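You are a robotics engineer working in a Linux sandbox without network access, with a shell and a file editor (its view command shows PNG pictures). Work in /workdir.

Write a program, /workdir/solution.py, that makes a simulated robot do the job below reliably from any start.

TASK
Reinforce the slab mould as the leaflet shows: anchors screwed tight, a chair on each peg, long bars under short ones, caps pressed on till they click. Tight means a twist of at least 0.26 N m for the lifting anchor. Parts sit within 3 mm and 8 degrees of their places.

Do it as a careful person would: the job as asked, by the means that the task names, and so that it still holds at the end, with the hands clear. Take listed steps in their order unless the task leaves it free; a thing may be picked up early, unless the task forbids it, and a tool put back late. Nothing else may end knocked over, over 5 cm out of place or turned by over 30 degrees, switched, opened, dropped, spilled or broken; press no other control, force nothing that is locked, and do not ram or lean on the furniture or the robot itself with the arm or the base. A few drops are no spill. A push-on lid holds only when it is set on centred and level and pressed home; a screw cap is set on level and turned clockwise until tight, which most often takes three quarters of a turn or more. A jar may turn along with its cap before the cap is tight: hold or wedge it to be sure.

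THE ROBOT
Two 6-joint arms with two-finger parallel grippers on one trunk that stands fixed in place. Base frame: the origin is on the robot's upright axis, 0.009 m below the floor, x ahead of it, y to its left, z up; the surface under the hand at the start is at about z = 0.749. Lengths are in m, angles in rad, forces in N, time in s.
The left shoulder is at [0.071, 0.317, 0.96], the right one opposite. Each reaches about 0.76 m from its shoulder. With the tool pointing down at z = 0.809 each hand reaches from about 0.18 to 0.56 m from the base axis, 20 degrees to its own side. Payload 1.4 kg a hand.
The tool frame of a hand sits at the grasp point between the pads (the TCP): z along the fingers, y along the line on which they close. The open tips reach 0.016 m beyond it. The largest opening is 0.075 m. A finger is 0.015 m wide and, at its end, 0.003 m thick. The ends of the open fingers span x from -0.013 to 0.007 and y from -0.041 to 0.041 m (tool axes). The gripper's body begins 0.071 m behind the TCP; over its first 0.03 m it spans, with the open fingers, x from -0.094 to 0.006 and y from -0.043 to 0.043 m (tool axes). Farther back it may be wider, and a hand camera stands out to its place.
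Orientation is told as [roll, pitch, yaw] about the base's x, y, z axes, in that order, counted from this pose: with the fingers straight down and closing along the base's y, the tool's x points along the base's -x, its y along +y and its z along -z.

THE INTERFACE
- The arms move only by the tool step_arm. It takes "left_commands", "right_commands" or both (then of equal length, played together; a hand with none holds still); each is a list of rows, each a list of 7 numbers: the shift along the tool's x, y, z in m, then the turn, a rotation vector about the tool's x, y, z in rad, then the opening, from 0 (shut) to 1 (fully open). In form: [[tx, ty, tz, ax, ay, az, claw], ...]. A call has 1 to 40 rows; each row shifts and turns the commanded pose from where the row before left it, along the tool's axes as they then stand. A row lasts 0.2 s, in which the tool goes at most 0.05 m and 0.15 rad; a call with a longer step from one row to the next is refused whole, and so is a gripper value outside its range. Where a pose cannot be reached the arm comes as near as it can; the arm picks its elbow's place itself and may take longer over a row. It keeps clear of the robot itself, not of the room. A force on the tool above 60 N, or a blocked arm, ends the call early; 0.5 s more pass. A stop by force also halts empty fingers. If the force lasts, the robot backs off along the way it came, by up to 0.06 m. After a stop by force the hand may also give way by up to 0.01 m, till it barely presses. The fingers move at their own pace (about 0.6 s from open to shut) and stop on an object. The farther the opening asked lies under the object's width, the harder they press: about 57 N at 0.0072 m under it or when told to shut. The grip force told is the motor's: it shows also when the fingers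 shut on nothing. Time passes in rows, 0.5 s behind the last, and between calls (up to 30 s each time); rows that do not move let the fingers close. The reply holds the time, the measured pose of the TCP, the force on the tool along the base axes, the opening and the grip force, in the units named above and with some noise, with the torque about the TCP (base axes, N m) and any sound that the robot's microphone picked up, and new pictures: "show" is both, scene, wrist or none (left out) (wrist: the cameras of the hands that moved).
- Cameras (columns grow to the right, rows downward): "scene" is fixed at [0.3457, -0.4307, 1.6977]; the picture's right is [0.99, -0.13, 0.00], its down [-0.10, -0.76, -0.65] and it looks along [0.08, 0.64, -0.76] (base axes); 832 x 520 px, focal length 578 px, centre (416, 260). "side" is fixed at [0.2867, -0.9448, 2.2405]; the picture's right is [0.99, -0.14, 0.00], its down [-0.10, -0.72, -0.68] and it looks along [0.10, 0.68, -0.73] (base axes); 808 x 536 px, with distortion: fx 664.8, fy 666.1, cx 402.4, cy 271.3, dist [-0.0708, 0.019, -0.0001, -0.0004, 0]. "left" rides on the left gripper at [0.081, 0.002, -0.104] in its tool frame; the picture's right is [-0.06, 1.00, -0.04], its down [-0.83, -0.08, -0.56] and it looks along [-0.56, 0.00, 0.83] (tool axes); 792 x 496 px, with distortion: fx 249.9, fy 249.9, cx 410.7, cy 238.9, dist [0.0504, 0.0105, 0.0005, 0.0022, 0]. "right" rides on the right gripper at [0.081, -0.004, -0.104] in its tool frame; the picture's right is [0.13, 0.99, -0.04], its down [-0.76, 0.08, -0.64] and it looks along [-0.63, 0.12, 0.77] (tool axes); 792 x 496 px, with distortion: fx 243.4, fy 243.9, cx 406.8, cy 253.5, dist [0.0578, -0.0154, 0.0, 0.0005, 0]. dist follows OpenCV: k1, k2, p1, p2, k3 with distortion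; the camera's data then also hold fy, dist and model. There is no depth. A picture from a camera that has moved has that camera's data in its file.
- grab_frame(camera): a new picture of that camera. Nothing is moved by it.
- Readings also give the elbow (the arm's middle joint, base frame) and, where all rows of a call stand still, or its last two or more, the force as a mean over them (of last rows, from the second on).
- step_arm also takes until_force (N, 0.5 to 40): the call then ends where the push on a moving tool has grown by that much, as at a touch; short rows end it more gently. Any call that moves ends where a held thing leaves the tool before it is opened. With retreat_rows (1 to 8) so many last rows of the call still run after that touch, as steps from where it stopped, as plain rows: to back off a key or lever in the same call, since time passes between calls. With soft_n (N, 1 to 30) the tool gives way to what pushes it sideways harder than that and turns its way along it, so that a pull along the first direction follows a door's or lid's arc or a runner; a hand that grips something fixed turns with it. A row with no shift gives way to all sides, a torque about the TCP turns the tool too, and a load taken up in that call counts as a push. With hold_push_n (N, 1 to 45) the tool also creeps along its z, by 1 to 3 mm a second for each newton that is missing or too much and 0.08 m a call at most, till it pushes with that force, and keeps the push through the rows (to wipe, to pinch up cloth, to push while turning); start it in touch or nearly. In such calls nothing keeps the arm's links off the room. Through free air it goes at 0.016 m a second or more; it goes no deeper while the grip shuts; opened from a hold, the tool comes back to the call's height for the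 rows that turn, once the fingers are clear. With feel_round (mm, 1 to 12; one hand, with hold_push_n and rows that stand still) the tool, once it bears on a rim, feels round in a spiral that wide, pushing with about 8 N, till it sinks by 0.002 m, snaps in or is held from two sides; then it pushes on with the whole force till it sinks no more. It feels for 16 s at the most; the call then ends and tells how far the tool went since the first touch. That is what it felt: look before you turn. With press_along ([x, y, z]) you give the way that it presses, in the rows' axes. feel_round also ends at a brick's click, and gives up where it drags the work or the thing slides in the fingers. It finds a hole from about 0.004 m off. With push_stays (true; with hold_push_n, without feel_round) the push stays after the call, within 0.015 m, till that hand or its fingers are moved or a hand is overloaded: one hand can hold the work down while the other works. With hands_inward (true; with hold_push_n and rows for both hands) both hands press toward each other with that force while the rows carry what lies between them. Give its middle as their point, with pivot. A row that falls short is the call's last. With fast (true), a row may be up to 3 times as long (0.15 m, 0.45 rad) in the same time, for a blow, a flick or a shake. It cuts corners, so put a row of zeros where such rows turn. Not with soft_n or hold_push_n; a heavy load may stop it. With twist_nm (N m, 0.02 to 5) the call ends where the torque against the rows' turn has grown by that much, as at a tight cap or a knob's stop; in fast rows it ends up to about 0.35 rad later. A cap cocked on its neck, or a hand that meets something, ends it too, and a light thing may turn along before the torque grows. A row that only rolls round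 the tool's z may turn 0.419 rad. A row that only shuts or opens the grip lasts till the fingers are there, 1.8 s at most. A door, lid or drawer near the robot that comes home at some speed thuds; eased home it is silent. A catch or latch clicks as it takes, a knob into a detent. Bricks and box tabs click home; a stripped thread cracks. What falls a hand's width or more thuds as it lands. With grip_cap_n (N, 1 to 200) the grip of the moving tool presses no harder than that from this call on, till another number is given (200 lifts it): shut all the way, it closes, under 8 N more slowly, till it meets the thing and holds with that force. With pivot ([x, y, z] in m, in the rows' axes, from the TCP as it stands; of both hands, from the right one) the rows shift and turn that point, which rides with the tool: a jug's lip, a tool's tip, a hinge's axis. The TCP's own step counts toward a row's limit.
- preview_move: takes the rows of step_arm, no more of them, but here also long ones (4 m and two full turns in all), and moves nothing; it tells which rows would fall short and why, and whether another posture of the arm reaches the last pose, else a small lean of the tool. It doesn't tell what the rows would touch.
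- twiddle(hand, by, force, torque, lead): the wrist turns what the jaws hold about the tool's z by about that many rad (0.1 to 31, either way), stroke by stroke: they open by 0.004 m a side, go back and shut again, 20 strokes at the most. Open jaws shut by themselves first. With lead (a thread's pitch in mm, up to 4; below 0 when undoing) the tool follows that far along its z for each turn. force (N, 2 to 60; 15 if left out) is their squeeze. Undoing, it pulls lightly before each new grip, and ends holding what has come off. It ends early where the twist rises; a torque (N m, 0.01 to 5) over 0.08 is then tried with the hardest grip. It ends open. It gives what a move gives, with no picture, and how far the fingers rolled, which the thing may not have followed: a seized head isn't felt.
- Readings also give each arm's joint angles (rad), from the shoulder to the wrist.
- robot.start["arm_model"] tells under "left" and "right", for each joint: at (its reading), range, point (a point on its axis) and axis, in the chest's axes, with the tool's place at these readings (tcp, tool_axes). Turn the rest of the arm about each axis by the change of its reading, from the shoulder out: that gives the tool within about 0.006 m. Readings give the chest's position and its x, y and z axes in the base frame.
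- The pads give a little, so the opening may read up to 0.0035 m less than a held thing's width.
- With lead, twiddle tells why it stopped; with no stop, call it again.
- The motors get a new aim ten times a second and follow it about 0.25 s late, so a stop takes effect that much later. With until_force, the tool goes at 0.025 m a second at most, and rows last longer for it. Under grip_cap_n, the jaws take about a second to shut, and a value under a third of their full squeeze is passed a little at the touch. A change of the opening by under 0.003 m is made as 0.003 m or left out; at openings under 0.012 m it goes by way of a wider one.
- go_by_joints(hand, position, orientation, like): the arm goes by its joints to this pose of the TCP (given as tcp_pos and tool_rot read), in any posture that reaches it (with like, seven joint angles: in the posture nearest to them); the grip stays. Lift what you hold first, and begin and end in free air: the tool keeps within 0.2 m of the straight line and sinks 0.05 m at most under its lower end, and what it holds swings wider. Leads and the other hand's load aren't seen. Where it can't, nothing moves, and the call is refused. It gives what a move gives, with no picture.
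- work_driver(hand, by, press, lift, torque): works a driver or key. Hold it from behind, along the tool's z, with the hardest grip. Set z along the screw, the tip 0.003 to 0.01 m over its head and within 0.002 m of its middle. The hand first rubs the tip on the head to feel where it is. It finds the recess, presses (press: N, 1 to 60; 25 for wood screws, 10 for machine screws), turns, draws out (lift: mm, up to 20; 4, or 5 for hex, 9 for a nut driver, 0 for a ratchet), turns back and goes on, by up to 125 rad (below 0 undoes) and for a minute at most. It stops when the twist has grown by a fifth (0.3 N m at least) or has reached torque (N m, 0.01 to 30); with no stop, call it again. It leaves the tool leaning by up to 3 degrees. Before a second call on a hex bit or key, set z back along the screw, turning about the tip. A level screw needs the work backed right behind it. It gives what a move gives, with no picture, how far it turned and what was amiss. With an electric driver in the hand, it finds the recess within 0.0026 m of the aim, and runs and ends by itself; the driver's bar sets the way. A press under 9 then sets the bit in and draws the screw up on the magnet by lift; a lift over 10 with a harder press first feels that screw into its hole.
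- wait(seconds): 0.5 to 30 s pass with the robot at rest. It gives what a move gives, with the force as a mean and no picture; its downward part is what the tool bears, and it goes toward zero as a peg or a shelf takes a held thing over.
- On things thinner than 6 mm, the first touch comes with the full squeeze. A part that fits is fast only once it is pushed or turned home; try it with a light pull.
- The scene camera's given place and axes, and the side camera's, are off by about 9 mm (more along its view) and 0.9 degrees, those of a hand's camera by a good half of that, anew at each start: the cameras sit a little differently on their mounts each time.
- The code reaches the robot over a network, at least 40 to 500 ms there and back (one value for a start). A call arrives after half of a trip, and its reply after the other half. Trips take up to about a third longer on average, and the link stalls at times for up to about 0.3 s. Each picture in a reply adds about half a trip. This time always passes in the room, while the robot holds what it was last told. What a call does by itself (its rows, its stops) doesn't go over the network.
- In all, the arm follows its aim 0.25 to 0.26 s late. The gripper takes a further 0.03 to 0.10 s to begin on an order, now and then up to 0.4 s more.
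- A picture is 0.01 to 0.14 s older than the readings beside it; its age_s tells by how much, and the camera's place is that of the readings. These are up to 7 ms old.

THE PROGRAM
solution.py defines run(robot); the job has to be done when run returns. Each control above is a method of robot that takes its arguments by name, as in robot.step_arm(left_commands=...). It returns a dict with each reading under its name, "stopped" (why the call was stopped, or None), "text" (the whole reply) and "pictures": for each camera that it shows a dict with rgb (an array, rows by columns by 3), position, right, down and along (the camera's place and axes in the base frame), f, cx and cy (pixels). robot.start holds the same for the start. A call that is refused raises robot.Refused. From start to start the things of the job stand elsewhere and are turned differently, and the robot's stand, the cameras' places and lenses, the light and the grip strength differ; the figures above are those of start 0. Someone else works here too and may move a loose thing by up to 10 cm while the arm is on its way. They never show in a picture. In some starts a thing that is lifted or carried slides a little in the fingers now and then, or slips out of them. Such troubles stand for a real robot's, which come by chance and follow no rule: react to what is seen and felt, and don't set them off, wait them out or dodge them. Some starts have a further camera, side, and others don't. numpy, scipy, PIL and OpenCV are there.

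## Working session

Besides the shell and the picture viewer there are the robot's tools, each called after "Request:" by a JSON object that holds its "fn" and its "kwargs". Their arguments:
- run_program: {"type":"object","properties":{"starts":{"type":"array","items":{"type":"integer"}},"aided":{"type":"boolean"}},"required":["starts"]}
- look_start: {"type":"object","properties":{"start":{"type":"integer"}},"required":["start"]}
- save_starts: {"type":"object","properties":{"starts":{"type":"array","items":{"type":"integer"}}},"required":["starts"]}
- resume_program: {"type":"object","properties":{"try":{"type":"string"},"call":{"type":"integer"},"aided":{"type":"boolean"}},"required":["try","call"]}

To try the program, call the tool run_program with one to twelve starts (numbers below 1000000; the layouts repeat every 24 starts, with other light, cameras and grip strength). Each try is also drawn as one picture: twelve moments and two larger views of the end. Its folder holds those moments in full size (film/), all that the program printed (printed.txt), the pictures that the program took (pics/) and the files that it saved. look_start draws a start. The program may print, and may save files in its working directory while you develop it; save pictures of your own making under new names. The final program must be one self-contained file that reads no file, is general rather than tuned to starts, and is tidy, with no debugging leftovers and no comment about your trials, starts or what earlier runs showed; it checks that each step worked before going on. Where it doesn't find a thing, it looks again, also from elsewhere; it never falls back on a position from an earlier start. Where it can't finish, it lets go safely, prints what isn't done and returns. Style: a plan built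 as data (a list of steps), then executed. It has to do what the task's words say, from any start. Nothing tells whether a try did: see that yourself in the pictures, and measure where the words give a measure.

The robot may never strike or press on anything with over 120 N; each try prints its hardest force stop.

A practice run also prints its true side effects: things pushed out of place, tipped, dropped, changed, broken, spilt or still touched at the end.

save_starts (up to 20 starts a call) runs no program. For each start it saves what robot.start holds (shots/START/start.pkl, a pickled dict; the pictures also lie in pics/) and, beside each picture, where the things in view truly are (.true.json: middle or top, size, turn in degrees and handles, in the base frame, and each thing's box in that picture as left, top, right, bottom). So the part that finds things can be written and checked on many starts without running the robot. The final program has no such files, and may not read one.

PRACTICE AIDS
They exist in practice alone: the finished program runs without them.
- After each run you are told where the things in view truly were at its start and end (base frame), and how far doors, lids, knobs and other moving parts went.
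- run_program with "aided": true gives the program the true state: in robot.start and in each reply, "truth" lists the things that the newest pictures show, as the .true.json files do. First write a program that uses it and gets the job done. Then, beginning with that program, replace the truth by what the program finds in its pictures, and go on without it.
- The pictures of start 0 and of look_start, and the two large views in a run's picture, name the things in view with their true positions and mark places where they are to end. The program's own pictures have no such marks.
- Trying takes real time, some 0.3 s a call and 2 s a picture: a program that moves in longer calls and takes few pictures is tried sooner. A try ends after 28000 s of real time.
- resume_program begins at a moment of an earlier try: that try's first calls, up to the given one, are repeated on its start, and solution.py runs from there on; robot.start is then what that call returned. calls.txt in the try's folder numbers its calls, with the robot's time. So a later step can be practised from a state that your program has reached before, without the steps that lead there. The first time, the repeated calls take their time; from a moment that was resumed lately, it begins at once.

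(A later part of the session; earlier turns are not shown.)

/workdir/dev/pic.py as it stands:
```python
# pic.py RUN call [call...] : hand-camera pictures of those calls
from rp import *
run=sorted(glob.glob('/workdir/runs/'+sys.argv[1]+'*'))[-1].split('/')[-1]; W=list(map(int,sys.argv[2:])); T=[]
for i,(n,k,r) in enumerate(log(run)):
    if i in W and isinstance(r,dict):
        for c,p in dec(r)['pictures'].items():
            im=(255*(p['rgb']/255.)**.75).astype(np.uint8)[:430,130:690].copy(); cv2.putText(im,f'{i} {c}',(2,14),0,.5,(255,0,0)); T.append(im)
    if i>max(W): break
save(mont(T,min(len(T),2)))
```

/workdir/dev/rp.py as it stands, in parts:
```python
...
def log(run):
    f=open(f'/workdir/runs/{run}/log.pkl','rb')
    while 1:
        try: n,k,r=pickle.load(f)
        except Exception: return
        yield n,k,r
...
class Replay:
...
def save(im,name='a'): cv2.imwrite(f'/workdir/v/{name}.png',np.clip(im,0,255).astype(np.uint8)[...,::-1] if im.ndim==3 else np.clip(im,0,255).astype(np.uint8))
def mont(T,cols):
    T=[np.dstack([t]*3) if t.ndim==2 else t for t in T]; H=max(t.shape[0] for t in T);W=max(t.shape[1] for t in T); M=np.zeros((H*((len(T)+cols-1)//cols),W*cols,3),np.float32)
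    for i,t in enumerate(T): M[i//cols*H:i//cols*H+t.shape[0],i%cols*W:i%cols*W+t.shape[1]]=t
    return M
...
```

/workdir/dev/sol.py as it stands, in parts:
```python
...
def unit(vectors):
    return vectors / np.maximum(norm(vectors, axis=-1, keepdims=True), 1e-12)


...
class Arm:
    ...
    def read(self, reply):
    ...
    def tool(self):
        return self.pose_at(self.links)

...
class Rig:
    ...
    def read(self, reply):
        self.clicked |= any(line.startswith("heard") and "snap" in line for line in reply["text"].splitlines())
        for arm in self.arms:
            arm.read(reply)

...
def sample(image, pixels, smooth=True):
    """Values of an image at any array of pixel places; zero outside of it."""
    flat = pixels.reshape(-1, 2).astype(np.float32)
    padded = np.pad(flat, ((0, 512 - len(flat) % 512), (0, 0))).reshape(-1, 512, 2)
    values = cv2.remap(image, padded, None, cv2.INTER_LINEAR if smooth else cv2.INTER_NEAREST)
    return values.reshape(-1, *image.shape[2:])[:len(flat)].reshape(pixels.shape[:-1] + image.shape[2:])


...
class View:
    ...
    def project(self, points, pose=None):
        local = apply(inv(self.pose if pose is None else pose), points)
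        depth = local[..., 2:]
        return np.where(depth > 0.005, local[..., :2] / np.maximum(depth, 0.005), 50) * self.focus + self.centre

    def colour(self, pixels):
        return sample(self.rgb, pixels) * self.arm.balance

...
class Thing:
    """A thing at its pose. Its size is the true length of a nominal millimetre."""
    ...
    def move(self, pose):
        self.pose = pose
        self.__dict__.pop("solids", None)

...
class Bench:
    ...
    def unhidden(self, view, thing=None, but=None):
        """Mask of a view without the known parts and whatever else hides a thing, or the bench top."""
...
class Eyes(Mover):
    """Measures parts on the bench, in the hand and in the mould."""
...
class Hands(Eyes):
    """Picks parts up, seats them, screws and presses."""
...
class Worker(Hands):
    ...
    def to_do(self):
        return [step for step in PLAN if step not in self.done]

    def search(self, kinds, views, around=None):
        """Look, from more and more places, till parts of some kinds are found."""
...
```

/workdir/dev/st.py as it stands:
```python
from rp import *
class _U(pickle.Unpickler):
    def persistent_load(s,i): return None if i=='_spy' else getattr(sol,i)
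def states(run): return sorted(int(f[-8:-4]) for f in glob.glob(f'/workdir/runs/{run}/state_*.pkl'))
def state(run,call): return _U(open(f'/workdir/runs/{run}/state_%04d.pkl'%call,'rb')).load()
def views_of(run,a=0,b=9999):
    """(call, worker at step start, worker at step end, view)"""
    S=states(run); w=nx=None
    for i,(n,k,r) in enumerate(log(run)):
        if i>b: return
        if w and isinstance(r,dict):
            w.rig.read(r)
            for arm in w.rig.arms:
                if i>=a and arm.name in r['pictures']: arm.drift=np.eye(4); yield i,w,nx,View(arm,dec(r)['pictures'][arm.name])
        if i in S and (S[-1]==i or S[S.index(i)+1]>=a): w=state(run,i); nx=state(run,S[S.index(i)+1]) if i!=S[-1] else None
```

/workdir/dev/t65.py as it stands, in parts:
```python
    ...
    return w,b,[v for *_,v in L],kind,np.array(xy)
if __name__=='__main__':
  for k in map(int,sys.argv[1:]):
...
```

Request:
{"fn": "resume_program", "kwargs": {"try": "runs/040_start371", "call": 553, "aided": true}}

```text
start 371: the program ran to its end; ended at 1427 s after 16 calls; force stops 0; side effects: none; picture: runs/041_start371/film.png
truly, at the start (base frame, m): bar chair middle [0.549, -0.068, 0.769], turned -14.0 degrees; bar chair middle [0.406, -0.127, 0.769], turned -136.0 degrees; bar chair middle [0.416, -0.214, 0.769], turned 180.0 degrees; bar chair middle [0.255, -0.025, 0.769], turned 110.0 degrees; bar chair middle [0.613, 0.138, 0.769], turned -142.0 degrees; bar chair middle [0.313, -0.199, 0.769], turned -160.0 degrees; short ribbed bar middle [0.524, 0.587, 0.752], turned 94.0 degrees; short ribbed bar middle [0.459, 0.522, 0.767], turned -93.0 degrees; short ribbed bar middle [0.457, 0.482, 0.767], turned -93.0 degrees; long ribbed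 bar middle [0.459, 0.429, 0.767], turned -92.0 degrees; long ribbed bar middle [0.391, 0.352, 0.752], turned -92.0 degrees; chair cap middle [0.276, -0.11, 0.755], turned -163.0 degrees; chair cap middle [0.536, -0.29, 0.755], turned 1.0 degrees; chair cap middle [0.353, -0.078, 0.755], turned 15.0 degrees; chair cap middle [0.33, -0.342, 0.755], turned 167.0 degrees; chair cap middle [0.253, 0.054, 0.755], turned -92.0 degrees
truly, at the end (base frame, m): bar chair middle [0.377, 0.053, 0.789], turned -3.0 degrees; bar chair middle [0.496, 0.151, 0.789], turned 177.0 degrees; bar chair middle [0.49, 0.046, 0.789], turned 177.0 degrees; bar chair middle [0.383, 0.157, 0.789], turned 177.0 degrees; bar chair middle [0.389, 0.26, 0.789], turned -95.0 degrees; bar chair middle [0.502, 0.254, 0.789], turned -3.0 degrees; short ribbed bar middle [0.524, 0.587, 0.752], turned 94.0 degrees; short ribbed bar middle [0.459, 0.522, 0.767], turned -93.0 degrees; short ribbed bar middle [0.457, 0.482, 0.767], turned -93.0 degrees; long ribbed bar middle [0.496, 0.15, 0.791], turned 177.0 degrees; long ribbed bar middle [0.383, 0.158, 0.791], turned 177.0 degrees; chair cap middle [0.276, -0.11, 0.755], turned -163.0 degrees; chair cap middle [0.536, -0.29, 0.755], turned 1.0 degrees; chair cap middle [0.353, -0.078, 0.755], turned 15.0 degrees; chair cap middle [0.33, -0.342, 0.755], turned 167.0 degrees; chair cap middle [0.253, 0.054, 0.755], turned -92.0 degrees
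```

```bash
cd /workdir; python3 - <<'E'
import ast,re
for l in open('runs/041_start371/notes.txt'):
    i=l.index('[(') if '[(' in l else None
    if i is None: print(l[:100]); continue
    T=eval(l[i:]); print(l[:28],[t[1:] for t in T if 'long' in t[0] and t[1][0]<.45],[(t[1],t[3]) for t in T if t[0]=='bar chair' and t[1][0]<.45])
E
grep -n "TEXT" runs/040_start371/notes.txt | awk -F'[: ]' '$2>540 && $2<580' | cut -c1-200
```

```text
554 [0.4534, 0.3619, 0.765]  [([0.412, 0.361, 0.752], -92.0, 90, [0.746, 0.758])] [([0.377, 0.053, 0.789], 0), ([0.382, 0.157, 0.789], 0), ([0.388, 0.26, 0.789], 0)]
555 [0.4544, 0.3712, 0.8115] [([0.414, 0.368, 0.797], -93.0, 90, [0.79, 0.804])] [([0.377, 0.053, 0.789], 0), ([0.382, 0.157, 0.789], 0), ([0.388, 0.26, 0.789], 0)]
557 [0.3758, 0.1053, 0.8649] [([0.378, 0.154, 0.854], -171.0, 97, [0.829, 0.878])] [([0.377, 0.053, 0.789], 0), ([0.382, 0.157, 0.789], 0), ([0.388, 0.26, 0.789], 0)]
558 [0.3793, 0.1062, 0.8604] [([0.383, 0.154, 0.849], -172.0, 97, [0.824, 0.874])] [([0.377, 0.053, 0.789], 0), ([0.382, 0.157, 0.789], 0), ([0.388, 0.26, 0.789], 0)]
559 [0.3805, 0.1069, 0.8534] [([0.383, 0.154, 0.842], -172.0, 97, [0.817, 0.868])] [([0.377, 0.053, 0.789], 0), ([0.382, 0.157, 0.789], 0), ([0.388, 0.26, 0.789], 0)]
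560 [0.3803, 0.1084, 0.8451] [([0.383, 0.156, 0.835], -171.0, 98, [0.808, 0.862])] [([0.377, 0.053, 0.789], 0), ([0.382, 0.157, 0.789], 0), ([0.388, 0.26, 0.789], 0)]
561 [0.3809, 0.1103, 0.8406] [([0.384, 0.158, 0.83], -172.0, 98, [0.803, 0.856])] [([0.377, 0.053, 0.789], 0), ([0.382, 0.157, 0.789], 0), ([0.388, 0.26, 0.789], 0)]
562 [0.3803, 0.1112, 0.8397] [([0.384, 0.159, 0.829], -172.0, 98, [0.802, 0.855])] [([0.377, 0.053, 0.789], 0), ([0.382, 0.157, 0.789], 0), ([0.388, 0.26, 0.789], 0)]
563 [0.3808, 0.1103, 0.8343] [([0.384, 0.158, 0.824], -171.0, 98, [0.797, 0.85])] [([0.377, 0.053, 0.789], 0), ([0.382, 0.157, 0.789], 0), ([0.388, 0.26, 0.789], 0)]
564 [0.3806, 0.1101, 0.819]  [([0.383, 0.158, 0.809], -171.0, 98, [0.782, 0.835])] [([0.377, 0.053, 0.789], 0), ([0.383, 0.157, 0.789], 0), ([0.388, 0.26, 0.789], 0)]
565 [0.3817, 0.1086, 0.8174] [([0.385, 0.157, 0.807], -172.0, 98, [0.781, 0.833])] [([0.377, 0.053, 0.789], 0), ([0.383, 0.157, 0.79], 1), ([0.388, 0.26, 0.789], 0)]
566 [0.3817, 0.1085, 0.8173] [([0.385, 0.157, 0.807], -172.0, 98, [0.781, 0.832])] [([0.377, 0.053, 0.789], 0), ([0.383, 0.157, 0.79], 1), ([0.388, 0.26, 0.789], 0)]
568 [0.3806, 0.1095, 0.8173] [([0.383, 0.158, 0.791], 177.0, 90, [0.784, 0.797])] [([0.377, 0.053, 0.789], 0), ([0.383, 0.157, 0.789], 0), ([0.389, 0.26, 0.789], 0)]
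569 [0.3782, 0.1101, 0.8649] [([0.383, 0.158, 0.791], 177.0, 90, [0.784, 0.797])] [([0.377, 0.053, 0.789], 0), ([0.383, 0.157, 0.789], 0), ([0.389, 0.26, 0.789], 0)]
```

```bash
cd /workdir; python3 - <<'E'
import glob,re,numpy as np
np.set_printoptions(precision=1,suppress=True,linewidth=200)
M=[]
for f in sorted(glob.glob('runs/0[2-4]*/notes.txt')):
    L=open(f).read().splitlines()
    for i,l in enumerate(L):
        m=re.match(r'(\d+) hold ([\d.]+) ([\d.]+) (\d+) \[(.*)\]',l)
        if m and 6<float(m[2])<13:
            d=np.array(list(map(float,m[5].split()))); M.append((float(m[3]),*d))
            if abs(d[4])>35 or abs(d[:3]).max()>3.5 or float(m[3])<.5:
                nxt=[x[:75] for x in L[i+1:i+60] if re.search('inspect|TROUBLE',x)][:1]
                print(f[5:17],l[:75],'|',nxt)
M=np.array(M); print(len(M),np.quantile(M[:,0],[.05,.25,.5,.75]).round(2).tolist(),np.quantile(M[:,1:],[.05,.5,.95],0))
E
```

```text
032_start281 458 hold 9.20 0.92 131 [0.4 0.1 2.3 -0.2 -84.8 -0.1] | ['472 inspect long bar 0.88 284 [0.2 0.1 -0.8 3.6 -0.9 0.8]']
036_start314 598 hold 8.30 0.81 130 [-0.1 -0.6 5.9 -0.0 -32.8 -4.3] | ['620 inspect long bar 0.62 440 [0.5 0.2 -2.2 -11.0 -1.0 5.8]']
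036_start314 716 hold 8.50 0.92 148 [-0.3 -0.3 2.5 -0.0 -99.4 -10.2] | ['737 inspect short bar 0.71 444 [1.0 -0.5 -1.1 -0.3 3.1 -4.9]']
036_start316 431 hold 9.70 0.49 369 [0.2 0.4 0.2 -5.4 7.9 -5.5] | ['433 TROUBLE the long bar has slid in the fingers']
036_start316 433 hold 10.30 0.50 440 [1.3 -0.2 0.5 3.2 275.0 3.9] | ['433 TROUBLE the long bar has slid in the fingers']
036_start316 436 hold 10.30 0.51 383 [1.0 -0.5 0.3 10.9 57.5 8.8] | ['454 inspect long bar 0.16 771 [-0.3 -1.1 1.0 17.9 8.6 32.5]']
036_start316 439 hold 10.00 0.36 433 [0.9 0.3 -0.4 26.2 305.7 18.0] | ['454 inspect long bar 0.16 771 [-0.3 -1.1 1.0 17.9 8.6 32.5]']
036_start316 524 hold 9.70 0.76 135 [0.3 0.2 3.6 -0.1 -56.9 -0.9] | ['548 inspect long bar 0.60 368 [0.8 1.3 1.0 -12.1 7.8 -1.1]']
036_start316 558 hold 9.50 0.42 191 [-3.0 0.0 3.3 1.0 -3.8 0.8] | ['596 inspect short bar 0.79 410 [1.3 -0.7 -1.4 -3.9 -6.0 5.6]']
036_start316 560 hold 9.50 0.26 915 [-0.5 -0.0 2.0 -0.4 3.5 -0.3] | ['596 inspect short bar 0.79 410 [1.3 -0.7 -1.4 -3.9 -6.0 5.6]']
036_start316 626 hold 9.70 0.88 156 [0.0 -0.0 1.7 1.6 -121.0 12.4] | ['650 inspect short bar 0.68 374 [-0.4 1.5 -2.5 6.5 10.2 11.5]']
036_start316 660 hold 9.70 0.76 157 [0.1 0.0 1.9 0.8 -84.5 6.1] | ['683 inspect short bar 0.66 283 [-0.9 0.9 -1.8 4.5 7.0 7.6]']
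036_start316 697 hold 9.70 0.31 469 [-2.8 -0.2 3.7 4.4 -3.3 3.4] | ["718 TROUBLE the right hand can't reach its pose"]
036_start316 700 hold 9.70 0.20 645 [0.2 -0.0 0.2 0.4 4.5 0.3] | ["718 TROUBLE the right hand can't reach its pose"]
036_start316 716 hold 9.50 0.84 162 [0.8 0.3 2.3 1.7 -55.3 4.1] | ["718 TROUBLE the right hand can't reach its pose"]
036_start319 582 hold 8.90 0.89 170 [0.1 -0.2 2.8 -1.2 -87.4 -8.8] | ['602 inspect short bar 0.63 378 [1.0 0.2 -1.3 -0.7 5.9 -0.4]']
036_start321 477 hold 9.10 0.91 194 [0.6 0.2 3.7 0.3 -34.6 2.7] | ['497 inspect short bar 0.75 612 [-0.1 -1.0 -1.4 0.1 3.2 -4.4]']
037_start325 423 hold 9.40 0.81 162 [0.8 0.2 5.5 3.9 -115.6 14.9] | ['428 TROUBLE the long bar has slid in the fingers ']
037_start325 425 hold 9.40 0.83 159 [0.6 0.6 2.9 -2.7 63.1 -11.7] | ['428 TROUBLE the long bar has slid in the fingers ']
037_start325 505 hold 9.70 0.83 166 [1.0 0.0 4.2 2.2 -56.0 8.3] | ['521 inspect short bar 0.69 325 [2.1 0.1 -0.5 0.1 8.0 15.2]']
037_start325 530 hold 9.70 0.70 157 [0.3 0.0 2.7 1.4 -66.8 10.3] | ['548 inspect short bar 0.74 488 [-0.6 -0.2 -0.4 0.1 10.2 8.1]']
037_start325 557 hold 9.70 0.85 156 [0.9 0.1 4.7 1.9 -125.1 7.1] | ['574 inspect short bar 0.66 319 [0.7 1.0 -2.0 -0.0 -2.9 1.3]']
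038_start332 423 hold 10.00 0.87 197 [-1.3 -0.2 -3.4 0.9 111.1 4.1] | ['464 inspect chair 0.67 563 [-0.4 -0.1 0.9 5.2 -0.2 0.2]']
038_start332 513 hold 9.70 0.91 171 [1.0 -0.3 4.3 0.1 -40.9 0.3] | ["531 TROUBLE the left hand can't reach its pose "]
038_start332 531 hold 9.70 0.82 155 [0.6 -0.2 6.0 -1.2 -131.1 -6.6] | ["531 TROUBLE the left hand can't reach its pose "]
039_start338 199 hold 8.60 0.21 169 [-0.0 -0.2 0.0 0.8 -0.4 -3.2] | []
039_start338 691 hold 8.40 0.89 204 [0.3 -0.3 5.1 0.0 -62.0 -2.3] | ['695 TROUBLE the short bar is not where it was ']
039_start338 710 hold 8.40 0.86 207 [0.2 -0.2 5.3 -0.0 -69.8 -4.5] | ['745 inspect short bar 0.66 420 [4.6 0.3 -1.2 -0.4 4.7 -6.6]']
039_start343 570 hold 9.00 0.90 185 [0.2 -0.3 2.6 -0.6 -56.7 -5.0] | ['586 inspect short bar 0.73 531 [0.2 0.9 -2.3 0.7 -6.2 -0.1]']
039_start343 595 hold 9.00 0.75 185 [0.1 -0.3 2.2 -1.1 -69.0 -8.3] | ['613 inspect short bar 0.72 519 [-0.8 -0.1 -1.3 -0.2 2.0 0.4]']
039_start357 871 hold 8.10 0.83 168 [-0.4 -0.1 3.4 -0.0 -135.9 -10.1] | ['912 inspect long bar 0.73 478 [0.1 -1.9 -0.5 1.4 -0.3 4.3]']
039_start357 889 hold 8.40 0.85 164 [-0.3 -0.1 3.6 -0.0 -96.4 -6.8] | ['912 inspect long bar 0.73 478 [0.1 -1.9 -0.5 1.4 -0.3 4.3]']
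039_start357 981 hold 8.10 0.92 187 [-2.0 -0.0 2.4 -0.7 -40.4 -2.5] | ['1003 inspect short bar 0.86 570 [-0.6 0.3 0.7 2.9 15.4 -5.0]']
039_start357 1016 hold 8.10 0.90 103 [-3.2 -0.2 1.9 -0.5 -52.5 -1.6] | ['1056 inspect short bar 0.73 295 [0.4 -0.7 -1.0 -0.5 -2.7 -14.9]']
039_start357 1034 hold 8.30 0.87 183 [-0.2 0.0 0.6 -1.3 -89.2 -9.9] | ['1056 inspect short bar 0.73 295 [0.4 -0.7 -1.0 -0.5 -2.7 -14.9]']
040_start360 472 hold 9.90 0.83 143 [0.1 -0.0 4.0 -0.5 -90.0 -4.6] | ['486 inspect long bar 0.75 473 [-1.0 1.5 -0.4 0.9 0.2 -1.8]']
040_start360 580 hold 9.90 0.92 177 [1.4 -0.1 4.4 -0.5 -39.2 -2.0] | ['597 inspect short bar 0.67 369 [1.0 0.6 -1.5 -1.6 6.4 -3.2]']
040_start364 535 hold 10.10 0.74 175 [0.8 0.2 3.9 0.3 -71.2 1.1] | ['556 inspect long bar 0.79 303 [0.7 0.2 -0.9 6.4 -4.1 -4.0]']
040_start364 586 hold 9.90 0.76 145 [0.1 -0.1 3.7 1.4 -115.1 10.9] | ['605 inspect long bar 0.60 386 [1.2 0.9 -0.8 -2.8 1.8 3.5]']
040_start364 614 hold 9.50 0.42 366 [-0.057 0.061 0.082 1.4 0.329 1.1] | ['653 inspect short bar 0.88 390 [0.9 -0.4 -0.7 0.5 0.7 2.9]']
040_start364 663 hold 9.70 0.64 266 [2.2 -0.1 -1.1 26.1 553.7 33.4] | ["663 TROUBLE the short bar is held so that it can't be put there "]
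040_start364 666 hold 9.70 0.78 322 [-4.5 0.0 4.3 -29.0 -547.9 2.5] | ['666 TROUBLE the short bar has slid in the fingers ']
040_start364 668 hold 9.70 0.52 276 [4.6 -0.1 -0.5 14.1 537.4 18.4] | ['668 TROUBLE the short bar has slid in the fingers ']
040_start364 671 hold 9.70 0.78 301 [-5.7 0.3 1.5 -19.5 -539.7 1.5] | ['671 TROUBLE the short bar has slid in the fingers ']
040_start364 676 hold 9.70 0.52 274 [4.8 -0.2 -0.1 18.6 546.6 24.0] | ['676 TROUBLE the short bar has slid in the fingers ']
040_start364 679 hold 9.70 0.85 273 [-5.1 0.2 0.7 -22.4 -544.0 1.8] | ['679 TROUBLE the short bar has slid in the fingers ']
040_start364 681 hold 9.70 0.41 304 [-0.2 -0.1 -0.1 -3.6 -4.7 -2.8] | ['720 inspect short bar 0.83 445 [1.5 -1.9 -1.0 1.7 2.7 5.1]']
040_start364 699 hold 9.90 0.84 163 [0.9 0.1 3.6 0.6 -34.0 4.9] | ['720 inspect short bar 0.83 445 [1.5 -1.9 -1.0 1.7 2.7 5.1]']
040_start364 730 hold 9.90 0.73 161 [1.1 0.1 4.4 0.3 -40.2 2.2] | ['752 inspect short bar 0.83 425 [-0.8 -0.1 -1.0 1.3 2.0 4.1]']
040_start364 763 hold 9.70 0.49 393 [-0.113 0.097 -0.118 0.68 0.806 0.522] | ['805 inspect short bar 0.86 407 [-2.9 2.0 -1.4 1.2 1.8 -2.2]']
040_start371 555 hold 8.50 0.77 173 [-3.1 -0.6 13.1 -0.9 -147.9 -6.8] | ['573 inspect long bar 0.06 427 [-0.2 0.0 1.1 -11.7 0.6 12.9]']
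040_start371 1012 hold 8.30 0.85 106 [-0.2 -0.3 -1.4 -0.1 92.9 0.6] | []
040_start371 1031 hold 8.50 0.89 104 [-0.2 -0.5 -0.8 -0.8 61.0 -5.2] | ["1082 TROUBLE the fingers don't get round the long bar "]
040_start371 1067 hold 8.50 0.88 105 [-0.2 -0.4 -1.1 -0.3 57.1 -3.7] | ["1082 TROUBLE the fingers don't get round the long bar "]
040_start371 1097 hold 8.60 0.73 144 [-0.0 -0.6 -0.2 0.6 -66.9 12.0] | ['1127 inspect long bar 0.24 285 [-0.9 -1.2 -0.3 -28.7 10.7 39.8]']
040_start371 1723 hold 8.60 0.86 161 [-0.2 0.1 2.5 -0.0 -64.7 -3.5] | ['1740 inspect long bar 0.77 332 [0.2 0.2 -0.4 0.1 -0.0 -4.5]']
040_start371 1808 hold 8.30 0.88 93 [-3.7 -0.0 1.8 -2.9 -72.7 -11.5] | ['1847 inspect short bar 0.64 559 [-0.4 -0.5 -0.5 0.3 5.5 -9.0]']
040_start371 1826 hold 8.60 0.89 176 [-0.3 0.0 1.7 -0.9 -87.2 -6.5] | ['1847 inspect short bar 0.64 559 [-0.4 -0.5 -0.5 0.3 5.5 -9.0]']
040_start378 1540 hold 8.70 0.93 198 [0.3 -0.3 3.3 -0.6 -38.1 -4.2] | ['1562 inspect long bar 0.73 566 [-0.5 1.5 -0.7 -0.7 0.0 -7.6]']
040_start378 1573 hold 8.40 0.83 202 [0.2 -0.6 3.5 -1.4 -67.7 -10.1] | ['1616 inspect long bar 0.62 587 [0.9 0.8 -2.6 18.6 -0.6 -5.5]']
040_start378 1591 hold 8.70 0.86 192 [-0.3 -0.1 3.1 0.0 -81.2 -7.7] | ['1616 inspect long bar 0.62 587 [0.9 0.8 -2.6 18.6 -0.6 -5.5]']
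040_start378 1635 hold 8.70 0.75 194 [-0.2 -0.2 2.9 0.0 -65.4 -5.4] | ['1653 inspect long bar 0.63 562 [0.5 -0.3 -2.0 10.6 -0.4 -2.4]']
040_start378 1664 hold 8.40 0.75 221 [-1.3 0.4 0.3 0.2 -149.3 -1.3] | ['1664 TROUBLE the short bar has slid in the fingers ']
040_start378 1744 hold 8.40 0.76 219 [0.2 0.1 3.1 -1.5 -91.5 -11.2] | ['1764 inspect short bar 0.63 532 [0.8 -0.7 -1.5 -0.1 -2.4 -15.2]']
740 [0.64, 0.76, 0.82, 0.89] [[ -0.2  -0.2  -0.2  -0.9 -40.4  -4.3]
 [  0.    0.    0.1   0.   -1.1   0.1]
 [  0.2   0.1   2.8   0.8   7.4   3.6]]
```

```bash
cd /workdir/dev; cat ../src/s3_view.py | sed -n 1,147p; python3 pic.py 040_start364 614 663 666 586
```

```text
# ---------------------------------------------------------------------------- pictures

TRUNK = grid([-0.2, 0.16], [-0.43, 0.43], [0.8, 0.86])
HAND_BODY = grid([-94, 6], [-43, 43], [-101, -71]) * MM
FINGER = np.vstack([grid([-8, 6.7], [0, 3], [16]), grid([-92, 8.6], [0, 25.5], [-59, -71])]) * MM
FINGER_AS_SEEN = [np.vstack([grid([-6, 6.7], [0, 2.6], [16]), grid([-26, 7.4], [0, 6.5], [-10])]) * MM,
                  np.vstack([grid([-26, 7.4], [0, 6.5], [-10]) * MM, FINGER[4:]])]


def both_fingers(points, gap):
    return [(points + [0, gap / 2, 0]) * [1, side, 1] for side in (-1, 1)]


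def sample(image, pixels, smooth=True):
    """Values of an image at any array of pixel places; zero outside of it."""
    flat = pixels.reshape(-1, 2).astype(np.float32)
    padded = np.pad(flat, ((0, 512 - len(flat) % 512), (0, 0))).reshape(-1, 512, 2)
    values = cv2.remap(image, padded, None, cv2.INTER_LINEAR if smooth else cv2.INTER_NEAREST)
    return values.reshape(-1, *image.shape[2:])[:len(flat)].reshape(pixels.shape[:-1] + image.shape[2:])


def blur(image, sigma):
    return cv2.GaussianBlur(np.asarray(image, np.float32), (0, 0), sigma)


def grow(image, radius):
    size = 2 * int(round(radius)) + 1
    return cv2.dilate(image, cv2.getStructuringElement(cv2.MORPH_ELLIPSE, (size, size)))


def tint(colour, a, b):
    """Balance of two colour channels, which light and shade leave much the same."""
    return (colour[..., a] - colour[..., b]) / (colour[..., a] + colour[..., b] + 12)


class View:
    """An undistorted picture from a hand's camera, with the posture in which it was taken."""

    def __init__(self, arm, picture):
        self.arm, self.joints, self.gap = arm, arm.links, arm.gap
        self.focus, self.centre = picture["f"], np.array([picture["cx"], picture["cy"]]) - 0.5
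        lens, ideal = (np.array([[self.focus, 0, self.centre[0]], [0, fy, self.centre[1]], [0, 0, 1]])
                       for fy in (picture.get("fy", self.focus), self.focus))
        rgb = np.ascontiguousarray(picture["rgb"], np.uint8)
        maps = cv2.initUndistortRectifyMap(lens, np.array(picture.get("dist", np.zeros(5)), float), None, ideal,
                                           rgb.shape[1::-1], cv2.CV_32FC1)
        self.rgb = cv2.remap(rgb, *maps, cv2.INTER_CUBIC, borderMode=cv2.BORDER_REPLICATE)
        self.border = 1 - cv2.remap(np.ones(rgb.shape[:2], np.uint8), *maps, cv2.INTER_NEAREST)
        self.place(np.zeros(6))

    def place(self, slack):
        """Set the camera's pose: where the joints put it, nudged by some slack."""
        self.slack = slack
        self.pose = nudged(self.arm.pose_at(self.joints) @ self.arm.mount, slack)
        self.tool = self.pose @ inv(self.arm.mount)
        self.eye = self.pose[:3, 3]
        self.__dict__.pop("clear", None)

    def project(self, points, pose=None):
        local = apply(inv(self.pose if pose is None else pose), points)
        depth = local[..., 2:]
        return np.where(depth > 0.005, local[..., :2] / np.maximum(depth, 0.005), 50) * self.focus + self.centre

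    def colour(self, pixels):
        return sample(self.rgb, pixels) * self.arm.balance

    def rim(self, piece):
        """The corners of a convex piece that lie on its outline, in order."""
        depth = (piece - self.eye) @ self.pose[:3, 2] - 0.01
        ahead = depth > 0
        if not ahead.any():
            return piece[:1]
        share = (depth[ahead, None] / (depth[ahead, None] - depth[~ahead]))[..., None]
        cuts = piece[ahead, None] * (1 - share) + piece[~ahead] * share
        piece = np.vstack([piece[ahead], cuts.reshape(-1, 3)])
        return piece[cv2.convexHull(self.project(piece).astype(np.float32), returnPoints=False).ravel()]

    def cover(self, pieces):
        """Mask of the pixels that some convex pieces fill."""
        mask = np.zeros(self.rgb.shape[:2], np.uint8)
        for piece in pieces:
            cv2.fillConvexPoly(mask, np.round(self.project(self.rim(piece)) * 16).astype(np.int32), 1, shift=4)
        return mask

    @cached_property
    def hand(self):
        """Mask of the pixels that the hand fills or that lie beyond the picture."""
        pieces = [HAND_BODY * [1, 1.25, 1] + [0.004, 0, 0.004], HAND_BODY - [0, 0, 0.03]]
        pieces += [finger for piece in FINGER_AS_SEEN for finger in both_fingers(piece, self.gap)]
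        return self.cover([apply(self.tool, piece) for piece in pieces]) | self.border

    @cached_property
    def clear(self):
        """Mask of the pixels that neither the hand nor the trunk hides."""
        return 1 - (grow(self.hand, 3) | grow(self.cover([TRUNK]), 6))

    def outline(self, pieces, mask):
        """Points along the joint outline of convex pieces, within a mask, with their outward normals."""
        points, normals, rims = [], [], [self.rim(piece) for piece in pieces]
        for rim in rims:
            sides = np.roll(rim, -1, 0) - rim
            ends = np.cumsum(norm(sides, axis=1))
            along = np.arange(0, ends[-1], 1.5 * norm(rim - self.eye, axis=1).mean() / self.focus)
            side = np.searchsorted(ends, along, "right")
            points.append(rim[side] + sides[side] - unit(sides[side]) * (ends[side] - along)[:, None])
            normals.append(unit(self.project(rim + sides) - self.project(rim))[side, ::-1] * [1, -1])
        points, normals = np.vstack(points), np.vstack(normals)
        beside = self.project(points) + np.multiply.outer([-1.5, 1.4, 2.5], normals)
        free = sample(mask, beside, False).all(0) & ~sample(self.cover(rims), beside[1:], False).any(0)
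        return points[free], normals[free]

    def corners(self, rays, count):
        """SIFT features of the picture redrawn along the given world rays."""
        pixels = self.project(self.eye + rays)
        image = sample(self.rgb.astype(np.float32) @ np.float32([0.15, 0.3, 0.55]), pixels).astype(np.uint8)
        mask = 1 - grow(1 - sample(self.clear, pixels, smooth=False), 9)
        points, codes = cv2.SIFT_create(count, contrastThreshold=0.008).detectAndCompute(image, mask)
        if len(points) < 5:
            return np.zeros((5, 3)), np.zeros((5, 128), np.float32)
        found = sample(rays.astype(np.float32), np.array([point.pt for point in points]) - 0.25)
        return unit(found) @ self.pose[:3, :3], np.sqrt(codes / codes.sum(1, keepdims=True))

    @cached_property
    def features(self):
        """Features as seen straight down and as seen all round: camera rays and their codes."""
        v, u = np.mgrid[-500:500, -500:500] / 300
        below = np.stack([u, -v, -np.ones_like(u)], -1)
        v, u = np.mgrid[-100:300, -940:940] / 300
        around = np.stack([np.cos(u), -np.sin(u), -v], -1)
        return [self.corners(below, 2200), self.corners(around, 1200)]


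def edge_offsets(profiles, offsets, strength):
    """Where each profile rises most steeply, and by how much it rises there."""
    rise = strength(np.gradient(cv2.GaussianBlur(profiles.astype(np.float32), (25, 1), 2.5), axis=1) * 10)
    peaks = (rise >= np.roll(rise, 1, 1)) & (rise >= np.roll(rise, -1, 1))
    merit = rise * peaks * (1 - 0.5 * (offsets / offsets[-9]) ** 2)
    best = merit[:, 8:-8].argmax(1) + 8
    return offsets[best], (rise * peaks)[np.arange(len(best)), best]


def across(pixels, normals, span):
    """Offsets and pixel places along each normal, four to a pixel."""
    offsets = np.arange(-4 * round(span) - 8, 4 * round(span) + 9) / 4
    return offsets, pixels[:, None] + normals[:, None] * offsets[:, None]
```

View /workdir/v/a.png

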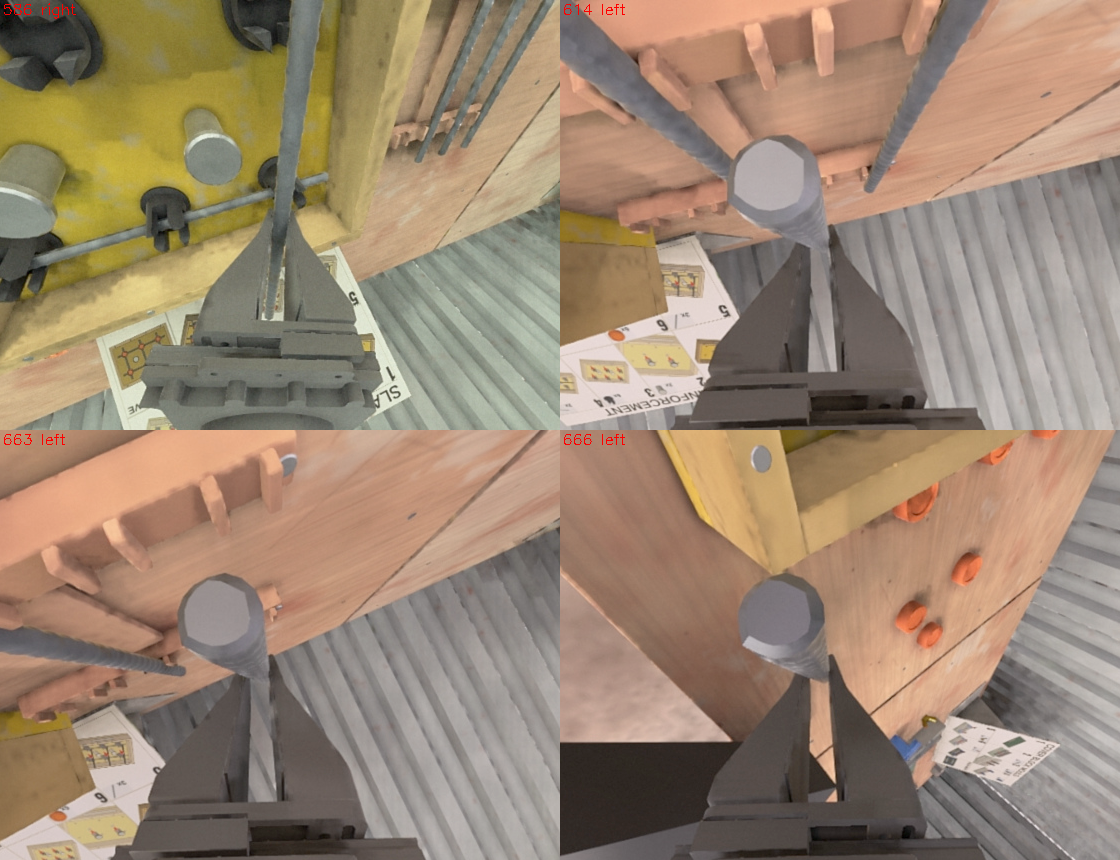

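```bash
cd /workdir/dev; cat ../src/s7_moving.py | sed -n 1,75p; cat > t68.py <<'E'
# collect bar holds by replaying steps
from st import *
import copy
def replay(run,hook,want):
    L=list(log(run)); S=states(run)
    for s in S:
        w=state(run,s)
        if not w.to_do and 0: continue
        w.done=dict(zip(PLAN,w.bench.fixed))
        if not w.to_do or not want(w.to_do[0]): continue
        R=Replay.__new__(Replay); R.it=iter(L[s+1:]); R.n=s; w.rig.robot=R; hook.R=R; hook.run=run
        try: w.do(w.to_do[0])
        except (End,AssertionError,Trouble) as e: print(run,s,'ended',repr(e)[:60])
if __name__=='__main__':
    D=[]; ch=Eyes.check_hold; tk=Hands.take
    def take(self,arm,part): tk(self,arm,part); hook.first=arm.hold.copy()
    def hook(self,view):
        arm,part=view.arm,view.arm.held
        if part.kind in BARS:
            p=replace(part,pose=view.tool@hook.first); v=copy.copy(view); v.arm=type('A',(),{})(); v.clear=view.clear; v.arm=__import__('types').SimpleNamespace(balance=arm.balance,name=arm.name)
            part.move(p.pose); m=self.bench.unhidden(view,part,part); v.rgb=cv2.imencode('.png',v.rgb)[1]; v.hand=v.border=v.clear=None
            D.append((hook.run,hook.R.n,v,np.packbits(m),part.kind is LONG_BAR,part.size,hook.first))
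        ch(self,view)
    Eyes.check_hold=hook; Hands.take=take
    for run in sys.argv[2:]: replay(run,hook,lambda step:step.kind in BARS)
    pickle.dump(D,open(sys.argv[1],'wb')); print(len(D))
E
(timeout 560 python3 t68.py h1.pkl 040_start360 040_start361 040_start364 > h1.txt 2>&1 &  timeout 560 python3 t68.py h2.pkl 040_start365 040_start368 040_start378 > h2.txt 2>&1; wait); tail -5 h1.txt h2.txt
```

```text
# ---------------------------------------------------------------------------- moving about

PARKED = {"left": np.array([0.9, 0.0, 1.6, 1.4, 0.0, 0.0]), "right": np.array([-0.9, 0.0, 1.6, 1.4, 0.0, 0.0])}
FREE_AIR = 0.025
ROBOT = [box(np.vstack([TRUNK, TRUNK - 0.01 * UP])),
         *(Solid(pose, np.array([0.05, 0.05, 0.12]), True) for pose in SHOULDERS.values())]
WRIST_MOTOR = np.array([[-0.075, 0, 0, 0.041]])


def loop(corners, spacing):
    """Points along a closed polygon."""
    return np.vstack([np.linspace(a, b, int(norm(b - a) / spacing) + 1, endpoint=False)
                      for a, b in zip(corners, np.roll(corners, -1, 0))])


def hand_balls(arm, shut, wide):
    """Balls that stand for a hand whose fingers move between two openings."""
    order, points = [0, 1, 3, 2], []
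    tip, root = (FINGER[rows][order] + np.outer([0, 1, 1, 0], [0, (wide - shut) / 2, 0])
                 for rows in (slice(0, 4), slice(4, 12, 2)))
    for share in np.linspace(0, 1, 9) ** 1.5:
        points += both_fingers(loop(tip + (root - tip) * share, 0.009 + 0.02 * share), shut)
    points = np.vstack(points + [loop(HAND_BODY[k::2][order], 0.025) for k in (0, 1)])
    stalk = np.linspace([*arm.mount[:3, 3], 0.022], [0, 0, -0.125, 0.012], 5)
    wrist = np.linspace([-0.044, 0, -0.125, 0.04], [-0.044, 0, -0.24, 0.045], 5)
    return np.vstack([np.c_[points, 0.03 * (FINGER[0, 2] - points[:, 2])], stalk, wrist])


def part_balls(part, pose):
    """Balls that stand for a part at some pose."""
    radius, _, half = part.solid.half
    if part.kind in BARS:
        return np.c_[apply(pose, grid([0], [0], np.linspace(radius - half, half - radius, 40))), np.full(40, radius)]
    points = np.vstack(part.kind.pieces)[::2] * part.size
    return np.c_[apply(pose, points), np.zeros(len(points))]


def arm_room(bench, arm, joints, tools, hand):
    """How far the motor that stands out from the wrist stays from everything, in each of some postures, and
    the hand from where the robot, which goes by its readings, would stop it short of itself."""
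    wrists = tools @ shift(*-WRIST_TO_TCP) @ turn(2, -joints[:, 5])
    points = apply(SHOULDERS[arm.name] @ forward(joints), hand[:, :3])
    return np.minimum(bench.clearance(wrists, WRIST_MOTOR), 2 * (room_among(ROBOT, points, hand[:, 3], 0.03) - 0.009))


class Mover:
    """Takes the hands through free air and points their cameras."""

    def __init__(self, rig, bench):
        self.rig, self.bench = rig, bench
        self.random = np.random.default_rng(0)

    def balls(self, arm):
        hand = hand_balls(arm, arm.gap, max(arm.gap, arm.opening))
        return hand if arm.held is None else np.vstack([hand, part_balls(arm.held, arm.hold)])

    def room(self, arm, joints):
        """How far hand and load stay from everything in each of some postures."""
        tools, hand = arm.pose_at(joints), hand_balls(arm, arm.gap, max(arm.gap, arm.opening))
        return np.minimum(self.bench.clearance(tools, self.balls(arm), arm.held),
                          arm_room(self.bench, arm, joints, tools, hand))

    def shortfall(self, arm, path):
        """By how much a joint path lacks room. It may begin in a tight place, if it leads away from it."""
        joints = np.vstack([np.linspace(a, b, int(np.abs(b - a).max() / 0.08) + 8) for a, b in zip(path, path[1:])])
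        room, places = self.room(arm, joints), arm.pose_at(joints)[:, :3, 3]
        return (np.minimum(0.8 * room[0] + 0.12 * norm(places - places[0], axis=1), FREE_AIR) - room).max()

    def roomiest(self, arm, paths):
        """The first of some paths that has room, or else the one that comes nearest to it."""
        tried = []
        for path in paths:
            tried.append((self.shortfall(arm, path), len(tried), path))
            if tried[-1][0] <= 0:
                breaktail: option used in invalid context -- 5
```

```bash
cd /workdir/dev; cat h1.txt h2.txt | tail -n 20; cat > t69.py <<'E'
from st import *
def load():
    D=[]
    for f in sorted(glob.glob('h[0-9].pkl')):
        for run,n,v,m,long,size,hold in pickle.load(open(f,'rb')):
            v.rgb=cv2.imdecode(v.rgb,1); m=np.unpackbits(m)[:v.rgb.shape[0]*v.rgb.shape[1]].reshape(v.rgb.shape[:2]); D.append((run,n,v,m,LONG_BAR if long else SHORT_BAR,size,hold))
    return D
if __name__=='__main__':
  T=[]
  for run,n,v,m,kind,size,hold in load():
    p=Thing(kind,v.tool@hold,size); t=np.arange(-160,160,.4)*size; ax=p.axis*np.sign(hold[0,2]); c=p.middle+np.outer(t,ax); side=unit(np.cross(ax,v.eye-p.middle))
    px=v.project(c[:,None]+np.outer(np.arange(-9,9.1,.2)*size,side)); im=v.colour(px); im=255*(im/255).clip(0)**.8; im[~sample(m,px,False).astype(bool)]*=.5
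    im[::4,[20,70]]=(0,255,255); im=im[350:].astype(np.uint8).copy(); cv2.putText(im,'%s:%d'%(run[-3:],n),(2,12),0,.4,(255,0,0)); T.append(im)
  save(mont(T[::3][:40],20))
E
python3 t69.py
```

```text
  File "/workdir/dev/sol.py", line 2168, in advance
    target = self.carry(arm, shift(z=PROUD[part.kind] * part.size) @ goal, exact=True)
  File "/workdir/dev/sol.py", line 1887, in carry
    view = self.go(arm, arm.joints_for(raised(tool, HOVER)), look=True)[0]
           ~~~~~~~^^^^^^^^^^^^^^^^^^^^^^^^^^^^^^^^^^^^^^^^^^^^^^^^^^^^^
  File "/workdir/dev/sol.py", line 1237, in go
    return self.follow(arm, self.route(arm, goal), look=look)
           ~~~~~~~~~~~^^^^^^^^^^^^^^^^^^^^^^^^^^^^^^^^^^^^^^^
  File "/workdir/dev/sol.py", line 1240, in follow
    stop, views = self.rig.play({arm: path}, pace, **options)
                  ~~~~~~~~~~~~~^^^^^^^^^^^^^^^^^^^^^^^^^^^^^^
  File "/workdir/dev/sol.py", line 316, in play
    return None, [View(arm, reply["pictures"][arm.name]) for arm in paths if look]
                            ~~~~~~~~~~~~~~~~~^^^^^^^^^^
KeyError: 'left'
040_start365 380 ended AssertionError((399, 'step_arm', 'go_by_joints'))
040_start368 620 ended AssertionError((643, 'step_arm', 'go_by_joints'))
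040_start378 1562 ended AssertionError((1576, 'step_arm', 'go_by_joints'))
040_start378 1686 ended AssertionError((1708, 'go_by_joints', 'step_arm'))
49
```

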